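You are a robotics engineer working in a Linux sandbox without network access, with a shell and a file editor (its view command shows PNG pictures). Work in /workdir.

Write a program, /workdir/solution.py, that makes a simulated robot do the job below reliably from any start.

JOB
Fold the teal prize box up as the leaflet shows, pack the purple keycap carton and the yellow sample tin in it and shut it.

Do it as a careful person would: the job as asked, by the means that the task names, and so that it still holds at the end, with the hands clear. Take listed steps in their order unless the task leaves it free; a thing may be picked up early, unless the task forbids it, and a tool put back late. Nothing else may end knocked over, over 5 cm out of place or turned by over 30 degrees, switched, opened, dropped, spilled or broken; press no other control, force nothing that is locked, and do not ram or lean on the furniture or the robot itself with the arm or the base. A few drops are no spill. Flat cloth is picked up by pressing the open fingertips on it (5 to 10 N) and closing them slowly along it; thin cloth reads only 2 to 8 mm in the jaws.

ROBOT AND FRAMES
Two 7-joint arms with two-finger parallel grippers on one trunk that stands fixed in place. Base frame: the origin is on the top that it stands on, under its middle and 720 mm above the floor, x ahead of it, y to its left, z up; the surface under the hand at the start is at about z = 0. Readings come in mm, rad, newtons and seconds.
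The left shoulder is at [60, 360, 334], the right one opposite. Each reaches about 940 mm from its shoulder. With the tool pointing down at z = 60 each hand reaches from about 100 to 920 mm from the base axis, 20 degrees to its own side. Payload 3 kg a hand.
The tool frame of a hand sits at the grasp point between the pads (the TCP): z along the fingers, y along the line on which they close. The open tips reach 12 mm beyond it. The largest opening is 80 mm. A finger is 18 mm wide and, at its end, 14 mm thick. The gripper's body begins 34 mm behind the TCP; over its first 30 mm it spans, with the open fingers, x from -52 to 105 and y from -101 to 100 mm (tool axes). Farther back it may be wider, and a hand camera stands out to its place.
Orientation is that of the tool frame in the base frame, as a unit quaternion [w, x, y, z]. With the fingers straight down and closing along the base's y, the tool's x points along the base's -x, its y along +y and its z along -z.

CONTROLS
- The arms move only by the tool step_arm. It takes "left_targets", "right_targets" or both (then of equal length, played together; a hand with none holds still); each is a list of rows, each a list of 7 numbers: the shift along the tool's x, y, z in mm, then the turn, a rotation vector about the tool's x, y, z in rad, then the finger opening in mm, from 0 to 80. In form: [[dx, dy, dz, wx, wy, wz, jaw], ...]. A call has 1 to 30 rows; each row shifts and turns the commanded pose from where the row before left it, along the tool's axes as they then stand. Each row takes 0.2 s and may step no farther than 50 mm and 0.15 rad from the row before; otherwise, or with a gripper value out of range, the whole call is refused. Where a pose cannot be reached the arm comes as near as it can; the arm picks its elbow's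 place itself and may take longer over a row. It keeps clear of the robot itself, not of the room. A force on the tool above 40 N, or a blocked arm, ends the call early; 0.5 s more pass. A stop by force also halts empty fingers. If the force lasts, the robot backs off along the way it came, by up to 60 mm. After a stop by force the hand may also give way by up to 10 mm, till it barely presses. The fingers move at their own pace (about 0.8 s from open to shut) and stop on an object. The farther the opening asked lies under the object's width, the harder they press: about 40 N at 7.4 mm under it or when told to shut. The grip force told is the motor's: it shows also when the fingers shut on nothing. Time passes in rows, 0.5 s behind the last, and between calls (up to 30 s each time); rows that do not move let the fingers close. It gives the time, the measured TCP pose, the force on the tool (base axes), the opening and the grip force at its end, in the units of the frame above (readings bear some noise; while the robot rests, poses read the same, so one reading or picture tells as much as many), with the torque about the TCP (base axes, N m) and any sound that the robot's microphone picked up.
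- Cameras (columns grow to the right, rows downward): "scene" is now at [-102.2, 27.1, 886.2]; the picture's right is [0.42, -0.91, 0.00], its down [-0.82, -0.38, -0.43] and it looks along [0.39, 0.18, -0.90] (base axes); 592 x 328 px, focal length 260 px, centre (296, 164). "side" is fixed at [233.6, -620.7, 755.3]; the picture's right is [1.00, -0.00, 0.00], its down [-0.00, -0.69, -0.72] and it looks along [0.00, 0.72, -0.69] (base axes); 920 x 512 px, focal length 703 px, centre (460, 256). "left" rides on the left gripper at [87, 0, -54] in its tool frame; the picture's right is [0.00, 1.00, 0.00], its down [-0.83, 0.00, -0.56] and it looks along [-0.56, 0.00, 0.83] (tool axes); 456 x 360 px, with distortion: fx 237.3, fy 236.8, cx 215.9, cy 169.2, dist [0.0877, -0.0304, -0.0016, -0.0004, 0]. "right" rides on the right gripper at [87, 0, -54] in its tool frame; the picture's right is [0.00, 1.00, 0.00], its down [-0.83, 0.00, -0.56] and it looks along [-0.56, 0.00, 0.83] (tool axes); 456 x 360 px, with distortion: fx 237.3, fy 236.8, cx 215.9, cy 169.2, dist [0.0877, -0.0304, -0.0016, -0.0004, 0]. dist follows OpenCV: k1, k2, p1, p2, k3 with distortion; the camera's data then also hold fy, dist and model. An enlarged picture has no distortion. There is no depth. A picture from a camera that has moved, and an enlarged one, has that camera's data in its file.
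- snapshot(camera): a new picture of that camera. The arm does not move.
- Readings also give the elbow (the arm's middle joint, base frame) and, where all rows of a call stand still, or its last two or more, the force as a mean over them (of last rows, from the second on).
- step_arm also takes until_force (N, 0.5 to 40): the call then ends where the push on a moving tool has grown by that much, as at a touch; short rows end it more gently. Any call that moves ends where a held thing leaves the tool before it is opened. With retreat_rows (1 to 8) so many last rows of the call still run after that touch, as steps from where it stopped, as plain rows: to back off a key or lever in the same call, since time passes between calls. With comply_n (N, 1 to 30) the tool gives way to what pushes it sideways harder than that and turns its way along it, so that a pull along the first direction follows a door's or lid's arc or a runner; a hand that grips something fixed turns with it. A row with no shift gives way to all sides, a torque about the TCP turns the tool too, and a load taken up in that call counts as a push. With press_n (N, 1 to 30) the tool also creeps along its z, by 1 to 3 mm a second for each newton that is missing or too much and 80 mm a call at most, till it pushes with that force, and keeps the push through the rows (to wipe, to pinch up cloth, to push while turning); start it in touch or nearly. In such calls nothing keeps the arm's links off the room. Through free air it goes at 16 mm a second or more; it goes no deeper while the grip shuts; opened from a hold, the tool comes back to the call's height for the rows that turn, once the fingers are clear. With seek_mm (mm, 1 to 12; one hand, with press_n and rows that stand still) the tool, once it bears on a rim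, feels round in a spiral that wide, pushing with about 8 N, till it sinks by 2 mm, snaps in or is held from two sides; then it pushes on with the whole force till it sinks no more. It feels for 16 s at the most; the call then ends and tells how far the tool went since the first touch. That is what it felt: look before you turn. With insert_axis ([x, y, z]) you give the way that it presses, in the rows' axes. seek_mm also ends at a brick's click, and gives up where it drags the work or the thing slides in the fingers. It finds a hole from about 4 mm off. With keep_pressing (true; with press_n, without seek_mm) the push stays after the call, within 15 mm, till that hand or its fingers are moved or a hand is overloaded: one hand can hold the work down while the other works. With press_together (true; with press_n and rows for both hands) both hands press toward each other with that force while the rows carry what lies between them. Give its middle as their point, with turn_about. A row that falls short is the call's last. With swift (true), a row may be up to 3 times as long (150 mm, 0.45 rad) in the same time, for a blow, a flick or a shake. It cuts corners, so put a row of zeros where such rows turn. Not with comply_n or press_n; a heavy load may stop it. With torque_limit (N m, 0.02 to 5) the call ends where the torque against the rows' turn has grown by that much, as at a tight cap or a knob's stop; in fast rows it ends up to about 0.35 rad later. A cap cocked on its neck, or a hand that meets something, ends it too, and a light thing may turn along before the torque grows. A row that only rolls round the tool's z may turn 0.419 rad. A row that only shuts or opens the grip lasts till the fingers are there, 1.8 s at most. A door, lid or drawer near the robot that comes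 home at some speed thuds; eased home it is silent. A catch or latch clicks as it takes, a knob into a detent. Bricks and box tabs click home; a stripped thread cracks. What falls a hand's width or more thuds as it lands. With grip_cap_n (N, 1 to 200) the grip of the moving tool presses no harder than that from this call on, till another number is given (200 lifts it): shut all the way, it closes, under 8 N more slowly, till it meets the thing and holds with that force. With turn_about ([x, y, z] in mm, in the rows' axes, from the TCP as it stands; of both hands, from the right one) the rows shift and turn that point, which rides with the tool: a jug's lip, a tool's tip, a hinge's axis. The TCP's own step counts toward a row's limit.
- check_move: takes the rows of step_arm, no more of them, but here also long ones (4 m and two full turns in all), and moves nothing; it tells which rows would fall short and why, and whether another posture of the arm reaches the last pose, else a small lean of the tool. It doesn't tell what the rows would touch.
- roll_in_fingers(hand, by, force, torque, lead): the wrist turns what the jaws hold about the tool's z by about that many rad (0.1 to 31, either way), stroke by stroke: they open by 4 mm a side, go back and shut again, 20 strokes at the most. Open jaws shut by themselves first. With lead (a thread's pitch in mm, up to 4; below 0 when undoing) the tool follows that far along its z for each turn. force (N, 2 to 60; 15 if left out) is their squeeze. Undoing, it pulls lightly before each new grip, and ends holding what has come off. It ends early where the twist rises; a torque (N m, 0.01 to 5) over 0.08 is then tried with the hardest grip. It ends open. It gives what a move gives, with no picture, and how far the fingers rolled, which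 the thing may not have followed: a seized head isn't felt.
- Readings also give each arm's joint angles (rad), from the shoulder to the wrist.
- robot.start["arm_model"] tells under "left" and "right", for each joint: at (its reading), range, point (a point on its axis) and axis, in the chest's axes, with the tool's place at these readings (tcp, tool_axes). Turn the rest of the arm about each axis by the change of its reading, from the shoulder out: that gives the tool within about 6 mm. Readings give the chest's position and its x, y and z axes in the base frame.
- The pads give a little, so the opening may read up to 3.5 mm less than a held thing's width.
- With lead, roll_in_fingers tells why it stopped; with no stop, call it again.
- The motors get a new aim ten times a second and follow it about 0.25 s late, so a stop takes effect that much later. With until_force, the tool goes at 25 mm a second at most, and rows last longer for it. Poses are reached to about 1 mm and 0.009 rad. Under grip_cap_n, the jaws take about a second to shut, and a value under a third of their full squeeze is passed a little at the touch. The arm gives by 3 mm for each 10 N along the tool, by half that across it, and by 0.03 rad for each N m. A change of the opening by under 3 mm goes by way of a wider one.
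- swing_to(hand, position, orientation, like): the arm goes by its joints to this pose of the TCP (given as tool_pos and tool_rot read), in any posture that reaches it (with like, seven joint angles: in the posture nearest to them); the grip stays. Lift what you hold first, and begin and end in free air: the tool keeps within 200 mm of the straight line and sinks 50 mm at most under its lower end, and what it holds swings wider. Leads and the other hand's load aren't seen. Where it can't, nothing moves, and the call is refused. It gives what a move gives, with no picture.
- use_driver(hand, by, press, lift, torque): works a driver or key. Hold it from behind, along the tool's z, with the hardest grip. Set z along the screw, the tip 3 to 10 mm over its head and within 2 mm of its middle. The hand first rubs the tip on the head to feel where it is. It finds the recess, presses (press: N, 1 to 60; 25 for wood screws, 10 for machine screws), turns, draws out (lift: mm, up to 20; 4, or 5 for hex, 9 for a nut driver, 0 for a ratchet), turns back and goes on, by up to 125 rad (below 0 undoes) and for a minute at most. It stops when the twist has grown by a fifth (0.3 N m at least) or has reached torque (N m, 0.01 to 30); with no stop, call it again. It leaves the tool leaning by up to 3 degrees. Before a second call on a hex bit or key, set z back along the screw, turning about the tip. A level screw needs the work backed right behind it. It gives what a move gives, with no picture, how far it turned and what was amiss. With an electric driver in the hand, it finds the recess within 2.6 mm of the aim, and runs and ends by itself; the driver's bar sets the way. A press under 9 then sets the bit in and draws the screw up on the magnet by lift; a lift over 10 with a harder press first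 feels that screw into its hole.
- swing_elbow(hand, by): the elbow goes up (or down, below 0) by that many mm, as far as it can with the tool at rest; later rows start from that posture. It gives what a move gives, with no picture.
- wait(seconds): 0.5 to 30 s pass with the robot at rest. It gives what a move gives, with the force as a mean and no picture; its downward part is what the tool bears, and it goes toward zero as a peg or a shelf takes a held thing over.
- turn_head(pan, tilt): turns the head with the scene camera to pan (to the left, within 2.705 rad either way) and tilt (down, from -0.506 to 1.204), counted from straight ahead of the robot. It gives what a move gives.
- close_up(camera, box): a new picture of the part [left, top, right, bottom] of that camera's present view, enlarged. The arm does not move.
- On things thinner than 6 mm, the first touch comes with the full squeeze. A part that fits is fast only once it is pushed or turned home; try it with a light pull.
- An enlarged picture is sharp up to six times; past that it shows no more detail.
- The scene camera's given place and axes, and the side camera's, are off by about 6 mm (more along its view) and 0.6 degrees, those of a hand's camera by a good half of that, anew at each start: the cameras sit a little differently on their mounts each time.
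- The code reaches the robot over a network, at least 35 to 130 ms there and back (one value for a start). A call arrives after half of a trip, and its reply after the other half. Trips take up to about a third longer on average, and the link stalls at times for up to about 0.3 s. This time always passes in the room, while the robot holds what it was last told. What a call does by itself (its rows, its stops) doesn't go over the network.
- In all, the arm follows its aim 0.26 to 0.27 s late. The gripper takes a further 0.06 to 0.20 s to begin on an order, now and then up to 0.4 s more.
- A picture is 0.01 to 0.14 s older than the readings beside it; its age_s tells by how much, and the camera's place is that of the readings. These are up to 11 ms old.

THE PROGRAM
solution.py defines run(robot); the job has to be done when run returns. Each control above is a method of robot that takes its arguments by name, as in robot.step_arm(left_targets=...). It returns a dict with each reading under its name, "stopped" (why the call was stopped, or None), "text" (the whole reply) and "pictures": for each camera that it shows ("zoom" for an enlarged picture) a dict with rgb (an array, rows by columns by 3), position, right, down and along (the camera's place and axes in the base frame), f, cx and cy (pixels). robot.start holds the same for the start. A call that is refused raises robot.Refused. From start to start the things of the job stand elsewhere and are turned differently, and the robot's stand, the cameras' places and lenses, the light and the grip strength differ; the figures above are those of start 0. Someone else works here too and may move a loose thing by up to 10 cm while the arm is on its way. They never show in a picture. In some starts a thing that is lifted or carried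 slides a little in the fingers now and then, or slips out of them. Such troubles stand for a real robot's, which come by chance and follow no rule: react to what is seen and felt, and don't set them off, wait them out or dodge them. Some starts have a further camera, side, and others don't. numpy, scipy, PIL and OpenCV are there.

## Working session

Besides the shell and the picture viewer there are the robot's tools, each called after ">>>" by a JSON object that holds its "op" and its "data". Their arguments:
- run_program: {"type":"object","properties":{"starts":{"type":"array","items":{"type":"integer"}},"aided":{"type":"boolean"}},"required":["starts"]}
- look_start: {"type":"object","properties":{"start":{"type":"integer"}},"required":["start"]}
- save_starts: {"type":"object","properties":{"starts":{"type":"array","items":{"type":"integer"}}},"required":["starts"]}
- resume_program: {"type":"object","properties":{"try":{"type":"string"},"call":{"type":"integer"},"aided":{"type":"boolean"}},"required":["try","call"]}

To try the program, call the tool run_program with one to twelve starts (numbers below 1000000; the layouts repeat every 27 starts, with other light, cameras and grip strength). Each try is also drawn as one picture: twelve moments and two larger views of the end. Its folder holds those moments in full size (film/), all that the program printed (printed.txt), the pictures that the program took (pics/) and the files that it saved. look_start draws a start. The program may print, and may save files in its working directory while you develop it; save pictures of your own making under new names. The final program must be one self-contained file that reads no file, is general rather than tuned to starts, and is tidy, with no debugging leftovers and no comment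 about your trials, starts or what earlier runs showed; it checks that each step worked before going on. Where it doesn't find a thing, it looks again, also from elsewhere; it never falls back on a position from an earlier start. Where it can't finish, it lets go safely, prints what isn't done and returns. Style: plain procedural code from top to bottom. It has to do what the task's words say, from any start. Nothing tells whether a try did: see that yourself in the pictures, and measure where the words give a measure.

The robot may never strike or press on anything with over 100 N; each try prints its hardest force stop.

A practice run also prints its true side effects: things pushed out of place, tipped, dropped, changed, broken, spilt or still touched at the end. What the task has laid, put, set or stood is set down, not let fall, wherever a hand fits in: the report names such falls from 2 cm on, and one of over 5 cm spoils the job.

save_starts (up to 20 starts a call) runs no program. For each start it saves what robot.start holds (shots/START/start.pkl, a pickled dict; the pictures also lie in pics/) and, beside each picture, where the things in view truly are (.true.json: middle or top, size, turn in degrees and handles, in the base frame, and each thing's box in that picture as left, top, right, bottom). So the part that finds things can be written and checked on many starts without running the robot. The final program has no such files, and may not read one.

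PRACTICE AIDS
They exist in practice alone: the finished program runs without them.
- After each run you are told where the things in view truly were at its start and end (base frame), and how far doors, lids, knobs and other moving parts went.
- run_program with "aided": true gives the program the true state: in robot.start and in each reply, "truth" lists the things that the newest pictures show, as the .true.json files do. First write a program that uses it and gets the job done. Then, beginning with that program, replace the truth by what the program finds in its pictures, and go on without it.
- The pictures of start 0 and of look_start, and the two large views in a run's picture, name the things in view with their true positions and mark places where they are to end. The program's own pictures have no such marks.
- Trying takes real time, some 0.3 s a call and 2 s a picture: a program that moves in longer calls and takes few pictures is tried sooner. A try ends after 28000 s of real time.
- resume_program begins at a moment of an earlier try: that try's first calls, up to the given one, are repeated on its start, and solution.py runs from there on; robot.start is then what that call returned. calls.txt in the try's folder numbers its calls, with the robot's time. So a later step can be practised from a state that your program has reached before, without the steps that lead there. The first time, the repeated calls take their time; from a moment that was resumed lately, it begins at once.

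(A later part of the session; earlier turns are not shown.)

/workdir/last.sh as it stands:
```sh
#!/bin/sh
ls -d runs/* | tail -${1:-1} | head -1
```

```bash
cd /workdir; d=$(./last.sh); grep -v -E "^t[0-9]+ [lr].*0 +$" $d/log.txt | cut -c1-520 
```

```text
t4 r [399.3 -50.1 200.5] e [-0.7 -0.1  0.5] 0.004 F [ 0.2  0.9 -0.4] j 80.1 0.1  
       [1.11, -0.058, -0.372, 2.517, -0.038, 0.677, 0.77]
swing 6.1 [1.674, 0.113, -0.913, 2.529, 0.168, 0.552, 0.621] [399.7 -50.1 150. ]
t7 r [399.8 -50.1 150.1] e [-0.2 -0.1  0.1] 0.004 F [0.1 0.5 0.3] j 80.1 0.1  
      still [1.672, 0.113, -0.911, 2.529, 0.168, 0.552, 0.623]
t8 r [399.8 -50.1 150.1] e [-0.2 -0.1  0.1] 0.004 F [-0.1  1.  -0.8] j 80.1 0.1  
      still [1.672, 0.113, -0.911, 2.529, 0.168, 0.552, 0.623]
      still [1.672, 0.113, -0.911, 2.529, 0.168, 0.552, 0.623]
t11 r [400.2 -50.2  99.3] e [ 0.2 -0.2 -0.7] 0.004 F [1.8 0.2 0.2] j 80.1 0.1  
      down [1.538, 0.288, -0.731, 2.512, 0.443, 0.454, 0.424]
      up [1.642, 0.11, -0.883, 2.527, 0.159, 0.552, 0.63]
      down [1.562, 0.293, -0.752, 2.513, 0.461, 0.457, 0.414]
t19 r [400.3 -49.4 150.1] e [0.3 0.6 0.1] 0.004 F [0.2 1.  0.7] j 80.1 0.1  
      up [1.676, 0.115, -0.915, 2.527, 0.171, 0.553, 0.62]
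       [1.773, 0.405, -0.644, 2.314, 0.464, 0.552, 0.768]
       [1.478, 0.346, -0.363, 2.327, 0.241, 0.504, -0.651]
t28 r [400.1 -48.3 149.9] e [ 0.1  1.7 -0.1] 0.003 F [-0.4  1.1  0.1] j 80.1 0.1  
       [1.56, 0.103, -0.801, 2.527, 0.138, 0.546, 0.642]
swing 31.3 [-0.215, 0.119, 0.934, 2.527, -0.176, 0.553, 0.864] [399.7 -49.5 150.1]
t32 r [399.7 -49.6 150. ] e [-0.3  0.4  0. ] 0.006 F [-0.5 -0.2 -0.2] j 80.1 0.1  
      still [-0.215, 0.119, 0.932, 2.527, -0.176, 0.553, 0.864]
      still [-0.215, 0.119, 0.932, 2.527, -0.176, 0.553, 0.864]
      still [-0.215, 0.119, 0.932, 2.527, -0.176, 0.553, 0.864]
      down [-0.08, 0.293, 0.752, 2.512, -0.452, 0.459, 1.061]
t39 r [400.3 -49.8 149.8] e [ 0.3  0.2 -0.2] 0.006 F [ 1.2 -0.2 -0.4] j 80.1 0.1  
      up [-0.197, 0.117, 0.916, 2.527, -0.171, 0.552, 0.862]
t42 r [399.8 -50.7  99.9] e [-0.2 -0.7 -0.1] 0.006 F [0.1 0.1 1. ] j 80.1 0.1  
      down [-0.099, 0.295, 0.768, 2.513, -0.464, 0.461, 1.068]
t44 r [400.4 -50.8 150.3] e [ 0.4 -0.8  0.3] 0.004 F [ 0.2  0.5 -0.3] j 80.1 0.1  
      up [-0.225, 0.117, 0.941, 2.529, -0.175, 0.553, 0.86]
       [0.295, 0.456, 0.75, 2.3, -0.576, 0.579, 1.492]
       [0.042, 0.618, 1.0, 2.274, -0.859, 0.696, 0.099]
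       [-0.356, 0.15, 1.065, 2.529, -0.257, 0.555, 0.927]
       [-0.674, -0.368, 1.211, 3.035, 0.986, 0.419, -0.431]
t58 r [ 300.9 -300.9   76.6] e [0. 0. 0.] 0.000 F [0.3 0.1 0.1] j 80.1 0.2  ['right hand out of reach, approached as far as the arm can: row 4 (row 4: joint 4 at its end (1 is at the shoulder); short by 12.0 mm and 0.0 rad)']
       [-0.829, -0.878, 1.662, 3.033, 1.571, 0.873, -0.689]
t59 r [ 299.9 -301.1   75.2] e [0. 0. 0.] 0.000 F [-0.8 -0.8 -0.7] j 80.1 0.0  ['right hand out of reach, approached as far as the arm can: row 1 (row 1: joint 4 at its end (1 is at the shoulder); short by 14.0 mm and 0.0 rad)']
       [-0.829, -0.876, 1.667, 3.035, 1.578, 0.869, -0.691]
t60 r [ 299.9 -300.1   75.4] e [0. 0. 0.] 0.000 F [ 0.  -0.5  0.8] j 80.1 0.0  ['right hand out of reach, approached as far as the arm can: row 1 (row 1: joint 4 at its end (1 is at the shoulder); short by 14.0 mm and 0.0 rad)']
       [-0.833, -0.874, 1.665, 3.03, 1.564, 0.874, -0.684]
t61 r [ 298.8 -300.2   74.6] e [0. 0. 0.] 0.000 F [-0.3  0.3 -0.2] j 80.1 0.1  ['right hand out of reach, approached as far as the arm can: row 1 (row 1: joint 4 at its end (1 is at the shoulder); short by 7.0 mm and 0.087 rad)']
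       [-0.833, -0.873, 1.67, 3.032, 1.571, 0.871, -0.712]
t63 r [ 329.9 -201.8   70. ] e [-0.1 -1.8  0. ] 0.007 F [-0.6 -0.1 -0.4] j 80.1 0.1  
       [-0.826, -0.859, 1.766, 2.838, 1.497, 0.833, -1.47]
t65 r [ 329.1 -200.3  200.3] e [-0.9 -0.3  0.3] 0.002 F [0.3 0.5 0.2] j 80.1 0.2  
       [-0.525, -1.134, 1.206, 2.864, 1.105, 1.246, -0.25]
       [-0.489, -0.902, 1.758, 2.581, 1.309, 0.922, 0.229]
       [-0.632, -0.475, 2.108, 2.456, 0.796, 0.574, -0.747]
t75 r [ 99.3 148.6  99.5] e [-0.7 -1.4 -0.5] 0.004 F [-0.4  0.7 -0.4] j 80.1 0.1  
       [-1.059, -0.365, 2.592, 2.347, 0.389, 0.515, -0.351]
       [-0.997, -0.36, 2.096, 2.576, 0.714, 0.483, 0.476]
pole right hand would fall short: row 1 (row 1: the arm would meet the robot's body; short by 114.0 mm and 0.0 rad; no clear posture reaches the last pose from here) ['stopped', 'text', 'right hand would fall short', 'pictures']
pole180 right hand would fall short: row 2 (row 2: the arm would meet the robot's body; short by 63.0 mm and 0.0 rad; no clear posture reaches the last pose from here) ['stopped', 'text', 'right hand would fall short', 'pictures']
base right hand would fall short: row 2 (row 2: the arm would meet the other arm; short by 264.0 mm and 0.0 rad; no clear posture reaches the last pose from here) ['stopped', 'text', 'right hand would fall short', 'pictures']
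```

```bash
cd /workdir; ls; cat lib0.py; cat kin.py; cat geo.py
```

```text
exp.py
geo.py
kin.py
last.sh
lib0.py
maps.py
mk.sh
mont.py
pics
runs
shots
solution.py
start0
tmp
import numpy as np, cv2, json
from scipy.spatial.transform import Rotation as Rot
np.set_printoptions(precision=1, suppress=True, linewidth=200)
S={}
LOG=open('log.txt','w')
def log(*a):
    print(*a,file=LOG,flush=True)
def A(*a): return np.array(a,float)
def unit(v):
    v=np.array(v,float); return v/np.linalg.norm(v)
def quatR(q): return Rot.from_quat([q[1],q[2],q[3],q[0]]).as_matrix()
def rot(axis,deg): return Rot.from_rotvec(unit(axis)*np.radians(deg)).as_matrix()
def frame(z,x):
    z=unit(z); x=unit(np.array(x,float)-z*(z@np.array(x,float))); return np.column_stack([x,np.cross(z,x),z])
FULL=open('full.txt','w')
def note(r):
    print(r['text'],'\n',file=FULL,flush=True)
    if 'left_tool_pos' in r: S['r']=r
    if r.get('truth'): S['truth']={t['name'].replace('teal prize box','').strip():t for t in r['truth']}
    return r
def init(robot):
    S['robot']=robot; note(robot.start)
    S['cmd']={h:meas(h) for h in ('left','right')}
    S['jaw']={h:min(80,max(0,round(robot.start[h+'_opening']))) for h in ('left','right')}
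def meas(h):
    r=S['r']; return np.array(r[h+'_tool_pos'],float),quatR(r[h+'_tool_rot'])
def force(h): return np.array(S['r'][h+'_contact_force'],float)
def rows_for(h,way,step,turn):
    p,R=S['cmd'][h]; jaw=S['jaw'][h]; out=[]
    for w in way:
        p2=p if w[0] is None else np.array(w[0],float); R2=R if w[1] is None else w[1]
        j2=jaw if len(w)<3 or w[2] is None else w[2]
        rv=Rot.from_matrix(R.T@R2).as_rotvec()
        n=int(max(1,np.ceil(np.linalg.norm(p2-p)/step-1e-6),np.ceil(np.linalg.norm(rv)/turn-1e-6)))
        for k in range(1,n+1):
            out.append((p+(p2-p)*k/n,R@Rot.from_rotvec(rv*k/n).as_matrix(),j2))
        p,R,jaw=p2,R2,j2
    return out
def rel(p,R,seq):
    rows=[]
    for p2,R2,j in seq:
        rows.append([*map(float,R.T@(p2-p)),*map(float,Rot.from_matrix(R.T@R2).as_rotvec()),float(j)]); p,R=p2,R2
    return rows
import re
def go(step=40,turn=0.13,left=None,right=None,quiet=False,**kw):
    seqs={h:rows_for(h,w,step,turn) for h,w in (('left',left),('right',right)) if w}
    n=max(len(s) for s in seqs.values())
    for h in seqs: seqs[h]+= [seqs[h][-1]]*(n-len(seqs[h]))
    for i in range(0,n,30):
        a={h+'_targets':rel(*S['cmd'][h],s[i:i+30]) for h,s in seqs.items()}
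        r=note(S['robot'].step_arm(**a,**kw))
        short=[l for l in r['text'].split('\n') if 'out of reach' in l]
        for h,s in seqs.items():
            path=[S['cmd'][h]]+s[i:i+30]
            e=path[-1]; m=meas(h); S['jaw'][h]=e[2]
            k=re.search(r'row (\d+)',str(r['stopped'])+' '.join(short))
            if k:
                k=int(k.group(1)); a0,a1=path[max(k-1,0)],path[min(k,len(path)-1)]
                d=a1[0]-a0[0]
                e=(a0[0]+d*((m[0]-a0[0])@d)/(d@d) if d@d>1e-6 else a0[0], a1[1] if np.allclose(a0[1],a1[1]) else m[1])
                if short or 'line' not in str(r['stopped']): e=m
            elif kw.get('comply_n'): e=m
            elif kw.get('press_n'):
                z=e[1]@unit(kw.get('insert_axis',[0,0,1])); e=(e[0]+z*((m[0]-e[0])@z),e[1])
            S['cmd'][h]=(e[0],e[1])
            Bt=S.get('B',np.eye(3)).T
            extra=[l[:150] for l in r['text'].split('\n') if l and not l.startswith(('left_','right_','chest','head','t:','stopped','stops so','left joints','right joints'))]
            if not quiet or extra or r['stopped']: log(f"t{r['t']:.0f} {h[0]}",Bt@(m[0]-S.get('c',0)),'e',Bt@(m[0]-e[0]),'%.3f'%Rot.from_matrix(e[1].T@m[1]).magnitude(),'F',Bt@force(h),'j',r[h+'_opening'],r[h+'_grip_force'],'STOP '+str(r['stopped'])[11:85] if r['stopped'] else '',extra or '')
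        if r['stopped'] or short: break
    return r
def mv(h,p=None,R=None,jaw=None,**kw): return go(**{h:[(p,R,jaw)]},**kw)
def snap(cam):
    r=note(S['robot'].snapshot(camera=cam)); return r['pictures'][cam]
def zoom(cam,box):
    H,W=S['robot'].start['pictures'][cam]['rgb'].shape[:2]
    box=np.array(box,float); box[[0,2]]+=max(0,-box[0])-max(0,box[2]-W); box[[1,3]]+=max(0,-box[1])-max(0,box[3]-H)
    box=np.clip(box,0,[W,H,W,H])
    r=note(S['robot'].close_up(camera=cam,box=[float(b) for b in box])); return r['pictures']['zoom']
def proj(p,X):
    d=np.array(X,float)-p['position']; z=d@p['along']
    return p['cx']+p['f']*(d@p['right'])/z, p['cy']+p['f']*(d@p['down'])/z
def truebox():
    b=S['truth']['']; return A(b['centre'][0],b['centre'][1],0), rot([0,0,1],b['yaw'])
def angles():
    return ' '.join(f"{''.join(w[0] for w in n.split()).upper()}={t['now']:.0f}" for n,t in sorted(S['truth'].items()) if 'now' in t and abs(t['now'])>0.4)+' box '+str([S['truth'].get('',{}).get(k) for k in ('centre','yaw','tilt')])
def look(cam='scene',P=None,w=70):
    p=snap(cam) if P is None or cam not in S.get('cams',{}) else S['cams'][cam]
    if P is not None:
        S.setdefault('cams',{})[cam]=p
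        u,v=proj(p,P); zoom(cam,[u-w,v-w*0.556,u+w,v+w*0.556])
    log('   LOOK',angles())
def still(h,n=5): return go(**{h:[(None,None)]*n})
def mvs(h,p=None,R=None,jaw=None,n=4,**kw): return go(**{h:[(p,R,jaw)]+[(None,None)]*n},**kw)
def BP(u,v,z=0): return S['c']+S['B']@A(u,v,z)
def BV(u,v,z=0): return S['B']@A(u,v,z)
def setbox(): S['c'],S['B']=truebox()
import numpy as np, pickle
from scipy.spatial.transform import Rotation as Rot
np.set_printoptions(precision=2, suppress=True, linewidth=200)
def fk(m,q):
    R=np.eye(3); t=np.zeros(3); P=[];Ax=[]
    for a,p,q0,qq in zip(m['axis'],m['point'],m['at'],q):
        a=np.array(a)/np.linalg.norm(a); p=np.array(p)
        P.append(R@p+t); Ax.append(R@a)
        Ri=Rot.from_rotvec(a*(qq-q0)).as_matrix()
        t=R@(p-Ri@p)+t; R=R@Ri
    z=np.array([0,0,334.])
    return R@np.array(m['tcp'])+t+z, R@np.array(m['tool_axes']).T, np.array(P)+z, np.array(Ax)
if __name__=='__main__':
    d=pickle.load(open('shots/0/start.pkl','rb'))
    for h in ('left','right'):
        p,R,P,Ax=fk(d['arm_model'][h],np.zeros(7)); print(h,p,R,P,Ax,sep='\n')
import json, numpy as np, collections
acc=collections.defaultdict(lambda: collections.defaultdict(list))
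for s in range(27):
    th={}
    for c in ['scene','side','left','right']:
        for t in json.load(open(f'shots/{s}/pics/000_{c}.true.json'))['things']: th[t['name']]=t
    b=th['teal prize box']; c=np.array(b['centre']); a=np.radians(b['yaw'])
    for n,t in th.items():
        if 'axis' in t and 'front wall' in n or 'axis' in t and 'lid flap' in n:
            d=np.array(t['pivot'])-c; d=d*(1 if 'flap' in n else -1); a=np.arctan2(d[1],d[0])-np.pi/2
    R=np.array([[np.cos(a),np.sin(a),0],[-np.sin(a),np.cos(a),0],[0,0,1]])
    c[2]=0
    for n,t in th.items():
        if n.startswith('teal prize'):
            for k in ['centre','pivot','top']:
                if k in t: acc[n][k].append(R@(np.array(t[k])-c))
            if 'handles' in t: acc[n]['h'].append(R@(np.array(t['handles'][0])-c))
            if 'axis' in t: acc[n]['axis'].append(R@np.array(t['axis']))
for n,d in acc.items():
    print(n[15:].ljust(16),len(list(d.values())[0]),{k:np.round(np.mean(v,0),1).tolist() for k,v in d.items()})
```

View /workdir/tmp/maps.png

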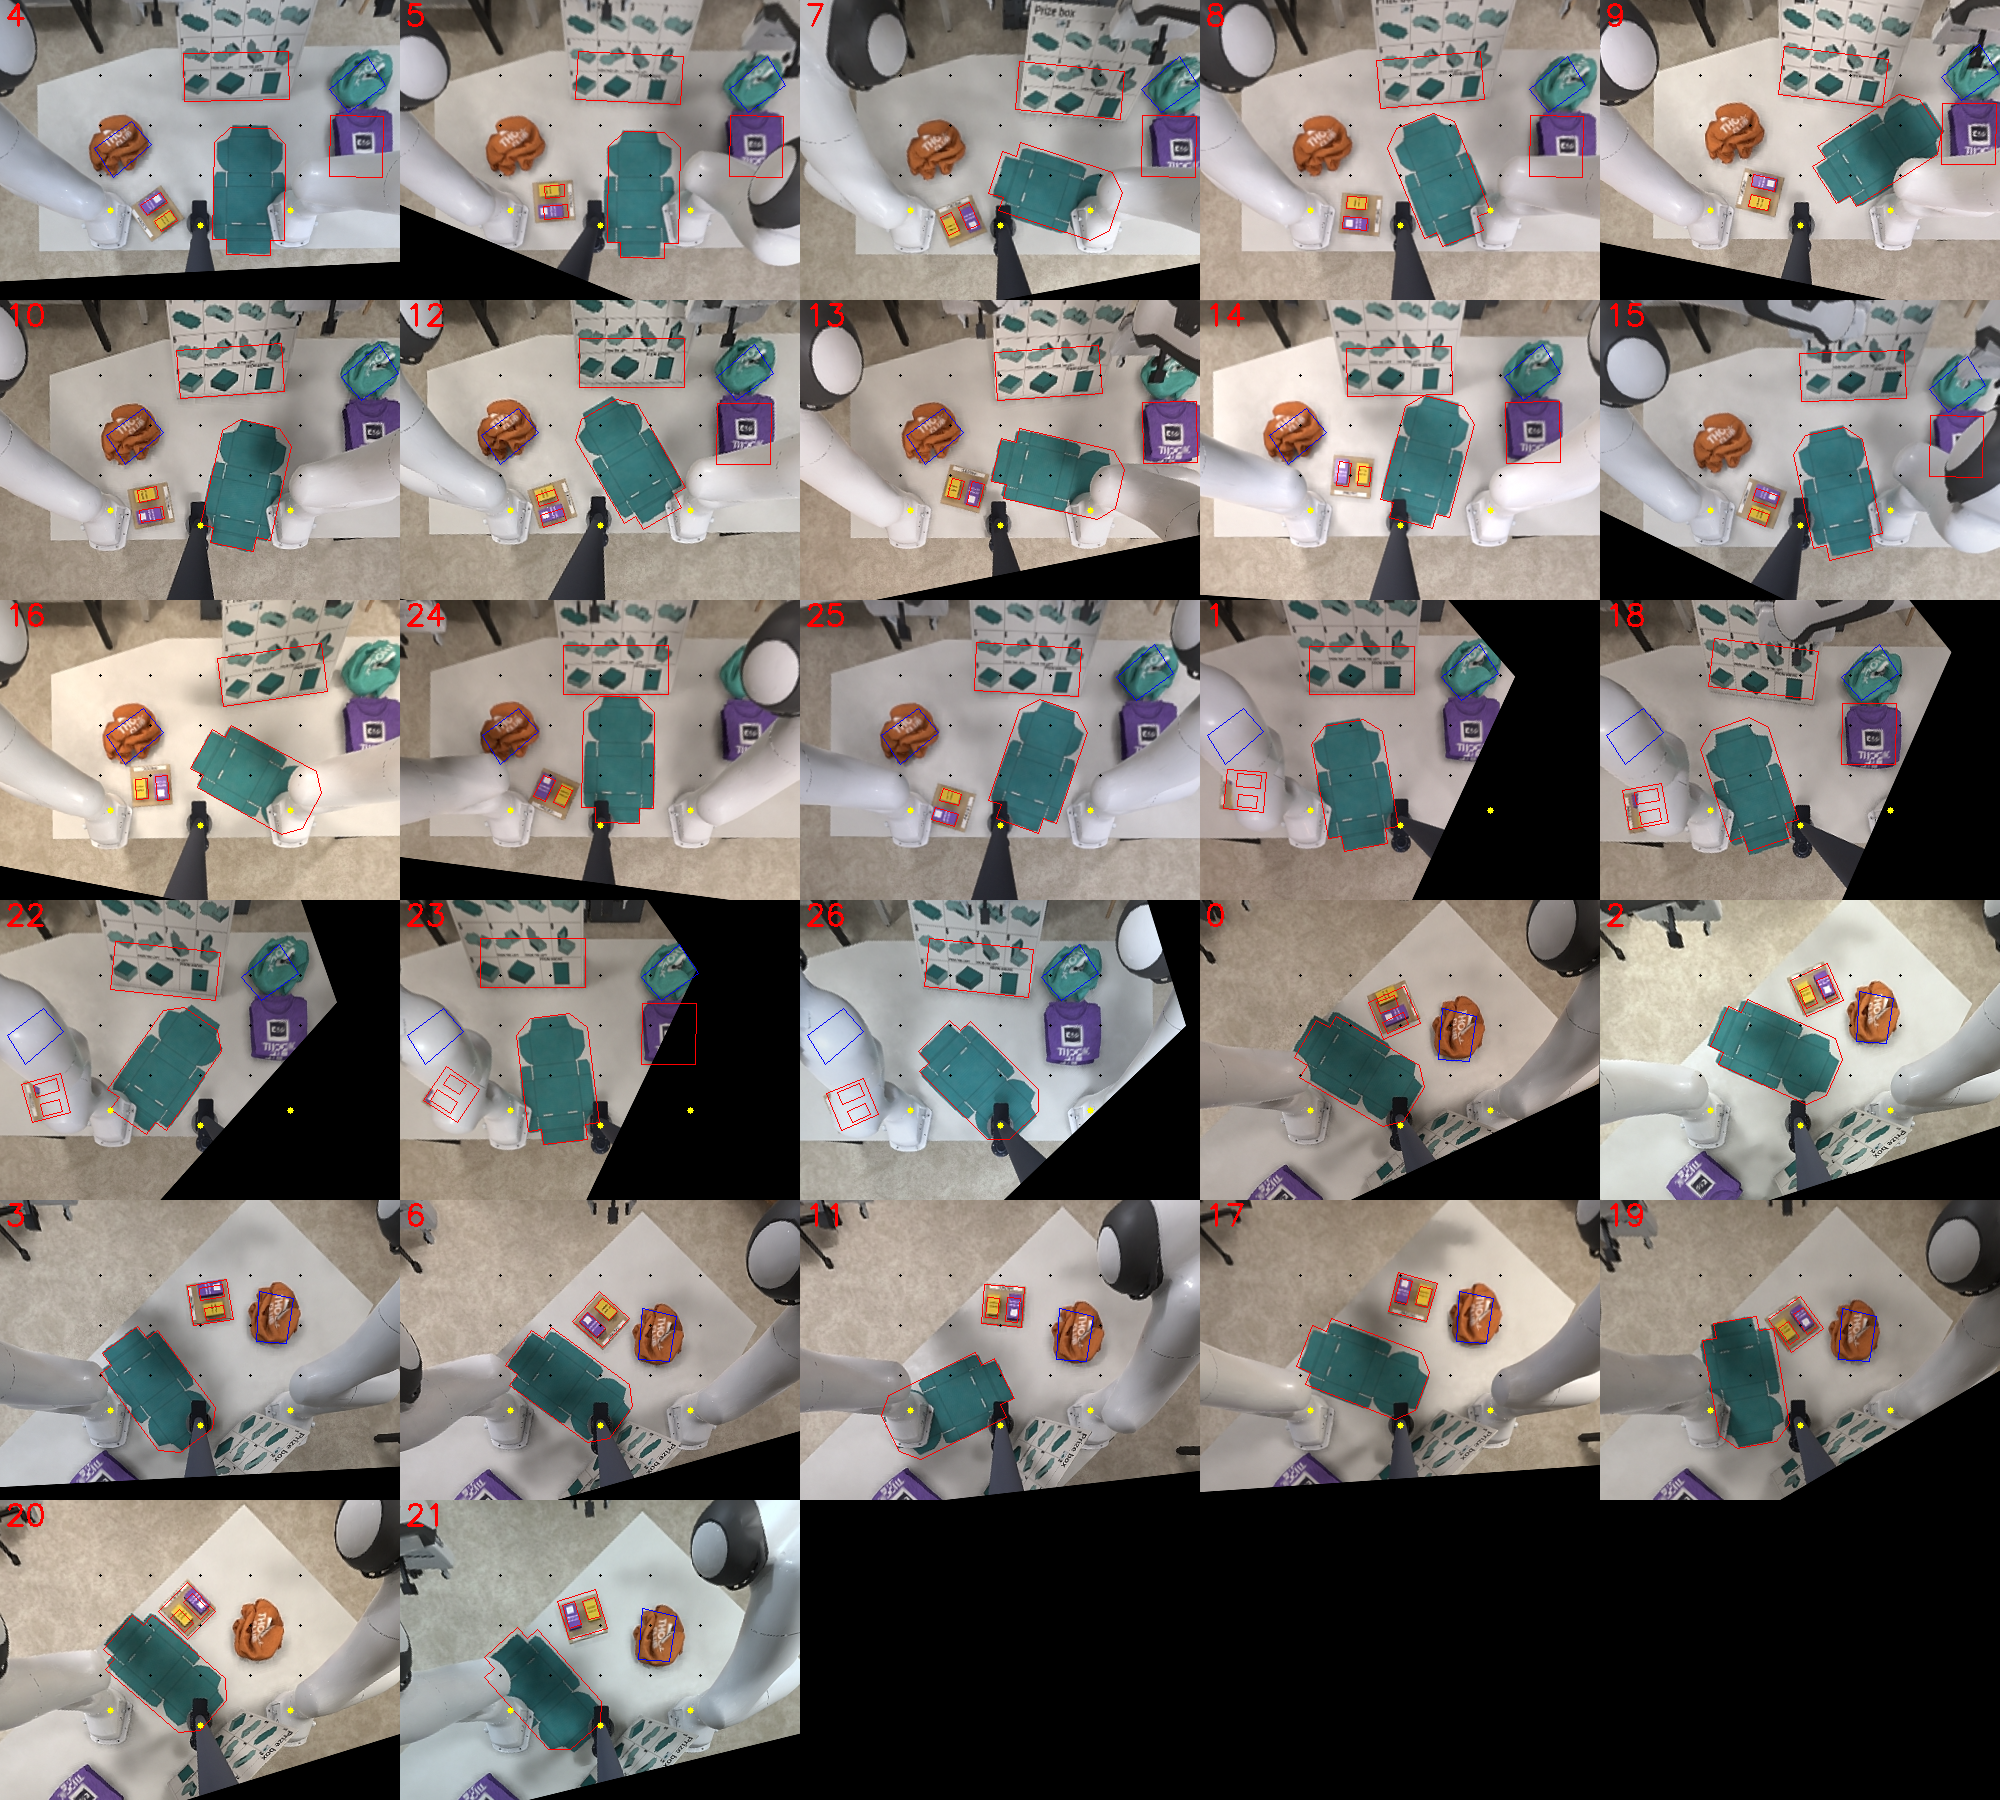

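```bash
cd /workdir; cat exp.py; ls runs; ls runs/003*/pics | head -30; cat mk.sh last.sh mont.py; ls tmp
```

```text
def run(robot):
    init(robot)
    rec=[]
    def q(h): return S['r'][h+'_joint angles']
    def step(h,p,R,tag='',**kw):
        a=dict(h=h,q0=q(h),p0=S['cmd'][h][0].tolist(),R0=S['cmd'][h][1].tolist(),p1=list(map(float,p)),R1=R.tolist(),tag=tag,**kw)
        r=mv(h,p,R,**kw); a['q1']=q(h); a['short']='out of reach' in r['text']; rec.append(a); log('     ',tag,q(h))
    D=frame([0,0,-1],[-1,0,0])
    def Y(a): return rot([0,0,1],a)@D
    h='right'
    mv('left',[300,600,330])
    step(h,[400,-50,200],D)
    for like in ([1.2,0.6,-0.7,2.3,0.7,0.8,0.2],[0.2,0.6,0.7,2.3,-0.7,0.8,1.0]):
        r=note(robot.swing_to(hand=h,position=[400,-50,150],orientation=[0,0,1,0],like=like)); S['cmd'][h]=(A(400,-50,150),D); log('swing',r['t'],q(h),meas(h)[0])
        for k in range(3): step(h,[400,-50,150],D,'still')
        for k in range(2):
            step(h,[400,-50,100],D,'down',step=5); step(h,[400,-50,150],D,'up',step=5)
        step(h,[300,100,100],D); step(h,[300,100,100],Y(90)); step(h,[400,-50,150],D)
    for p,R in (([330,-300,100],D),([290,-300,70],D),([260,-300,70],D),([230,-300,70],D),([230,-300,70],Y(60)),([330,-200,70],Y(60)),([330,-200,200],D),([250,0,100],D),([150,100,100],Y(90)),([100,150,100],Y(90))):
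        step(h,p,R,step=15)
    step(h,[300,0,100],D)
    def probe(tag,p,R):
        rows=rel(*S['cmd'][h],rows_for(h,p,10,0.1))
        rows=rel(*S['cmd'][h],rows_for(h,p,400,3))
        r=robot.check_move(**{h+'_targets':rows}); log(tag,r['text'].replace('\n',' | ')[:420], [k for k in r])
    probe('pole',[([0,0,100],D)],D)
    probe('pole180',[([300,0,100],Y(170)),([0,0,100],Y(170))],D)
    probe('base',[([300,200,100],Y(90)),([60,360,100],Y(90))],D)
    json.dump(rec,open('rec.json','w'))
003_start22
004_start22
005_start22
006_start24
007_start24
008_start11
009_start24
010_start24
011_start24
012_start24
013_start24
014_start24
015_start24
016_start11
000_left.json
000_left.png
000_right.json
000_right.png
000_scene.json
000_scene.png
000_side.json
000_side.png
#!/bin/sh
cat lib0.py $@ > solution.py
#!/bin/sh
ls -d runs/* | tail -${1:-1} | head -1
import sys,cv2,numpy as np,glob
def mont(files,cols,out,scale=1):
    I=[cv2.imread(f) for f in files]
    H=max(i.shape[0] for i in I);W=max(i.shape[1] for i in I)
    J=[]
    for f,i in zip(files,I):
        k=min(H/i.shape[0],W/i.shape[1]); i=cv2.resize(i,None,fx=k,fy=k) if k!=1 else i
        j=np.zeros((H,W,3),np.uint8); j[:i.shape[0],:i.shape[1]]=i[:H,:W]; cv2.putText(j,f.split('/')[-1][:-4],(3,14),0,0.5,(0,0,255),1); J.append(j)
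    while len(J)%cols: J.append(np.zeros((H,W,3),np.uint8))
    M=np.vstack([np.hstack(J[i:i+cols]) for i in range(0,len(J),cols)])
    if scale!=1: M=cv2.resize(M,None,fx=scale,fy=scale,interpolation=cv2.INTER_AREA)
    cv2.imwrite(out,M); print(M.shape,len(files))
if __name__=='__main__':
    mont(sys.argv[3:],int(sys.argv[1]),'tmp/a.png',float(sys.argv[2]))
a.png
maps.png
scenes0.png
scenes1.png
scenes2.png
```

View /workdir/start0/pics/000_side.png

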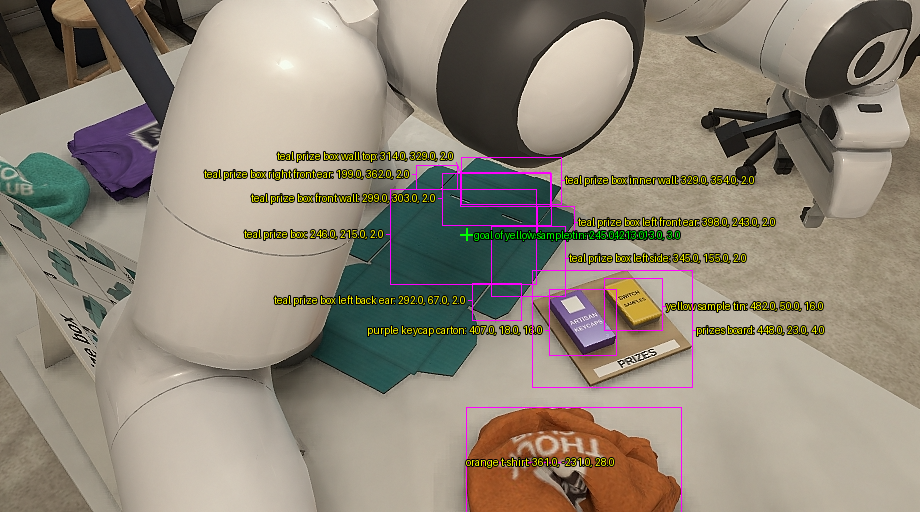

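```bash
cd /workdir; ls runs/004*/ runs/004*/pics runs/005*/pics| head -80
```

```text
runs/004_start22/:
calls.txt
film
film.png
pics
printed.txt
solution.py

runs/004_start22/pics:
000_left.json
000_left.png
000_right.json
000_right.png
000_scene.json
000_scene.png
000_side.json
000_side.png
003_scene.json
003_scene.png
004_zoom.json
004_zoom.png

runs/005_start22/pics:
000_left.json
000_left.png
000_right.json
000_right.png
000_scene.json
000_scene.png
000_side.json
000_side.png
003_scene.json
003_scene.png
004_zoom.json
004_zoom.png
005_zoom.json
005_zoom.png
006_zoom.json
006_zoom.png
007_zoom.json
007_zoom.png
008_zoom.json
008_zoom.png
009_zoom.json
009_zoom.png
010_zoom.json
010_zoom.png
```

```bash
cd /workdir; python3 mont.py 3 1.0 runs/005*/pics/00[5-9]_zoom.png runs/005*/pics/010_zoom.png
```

```text
(656, 1776, 3) 6
```

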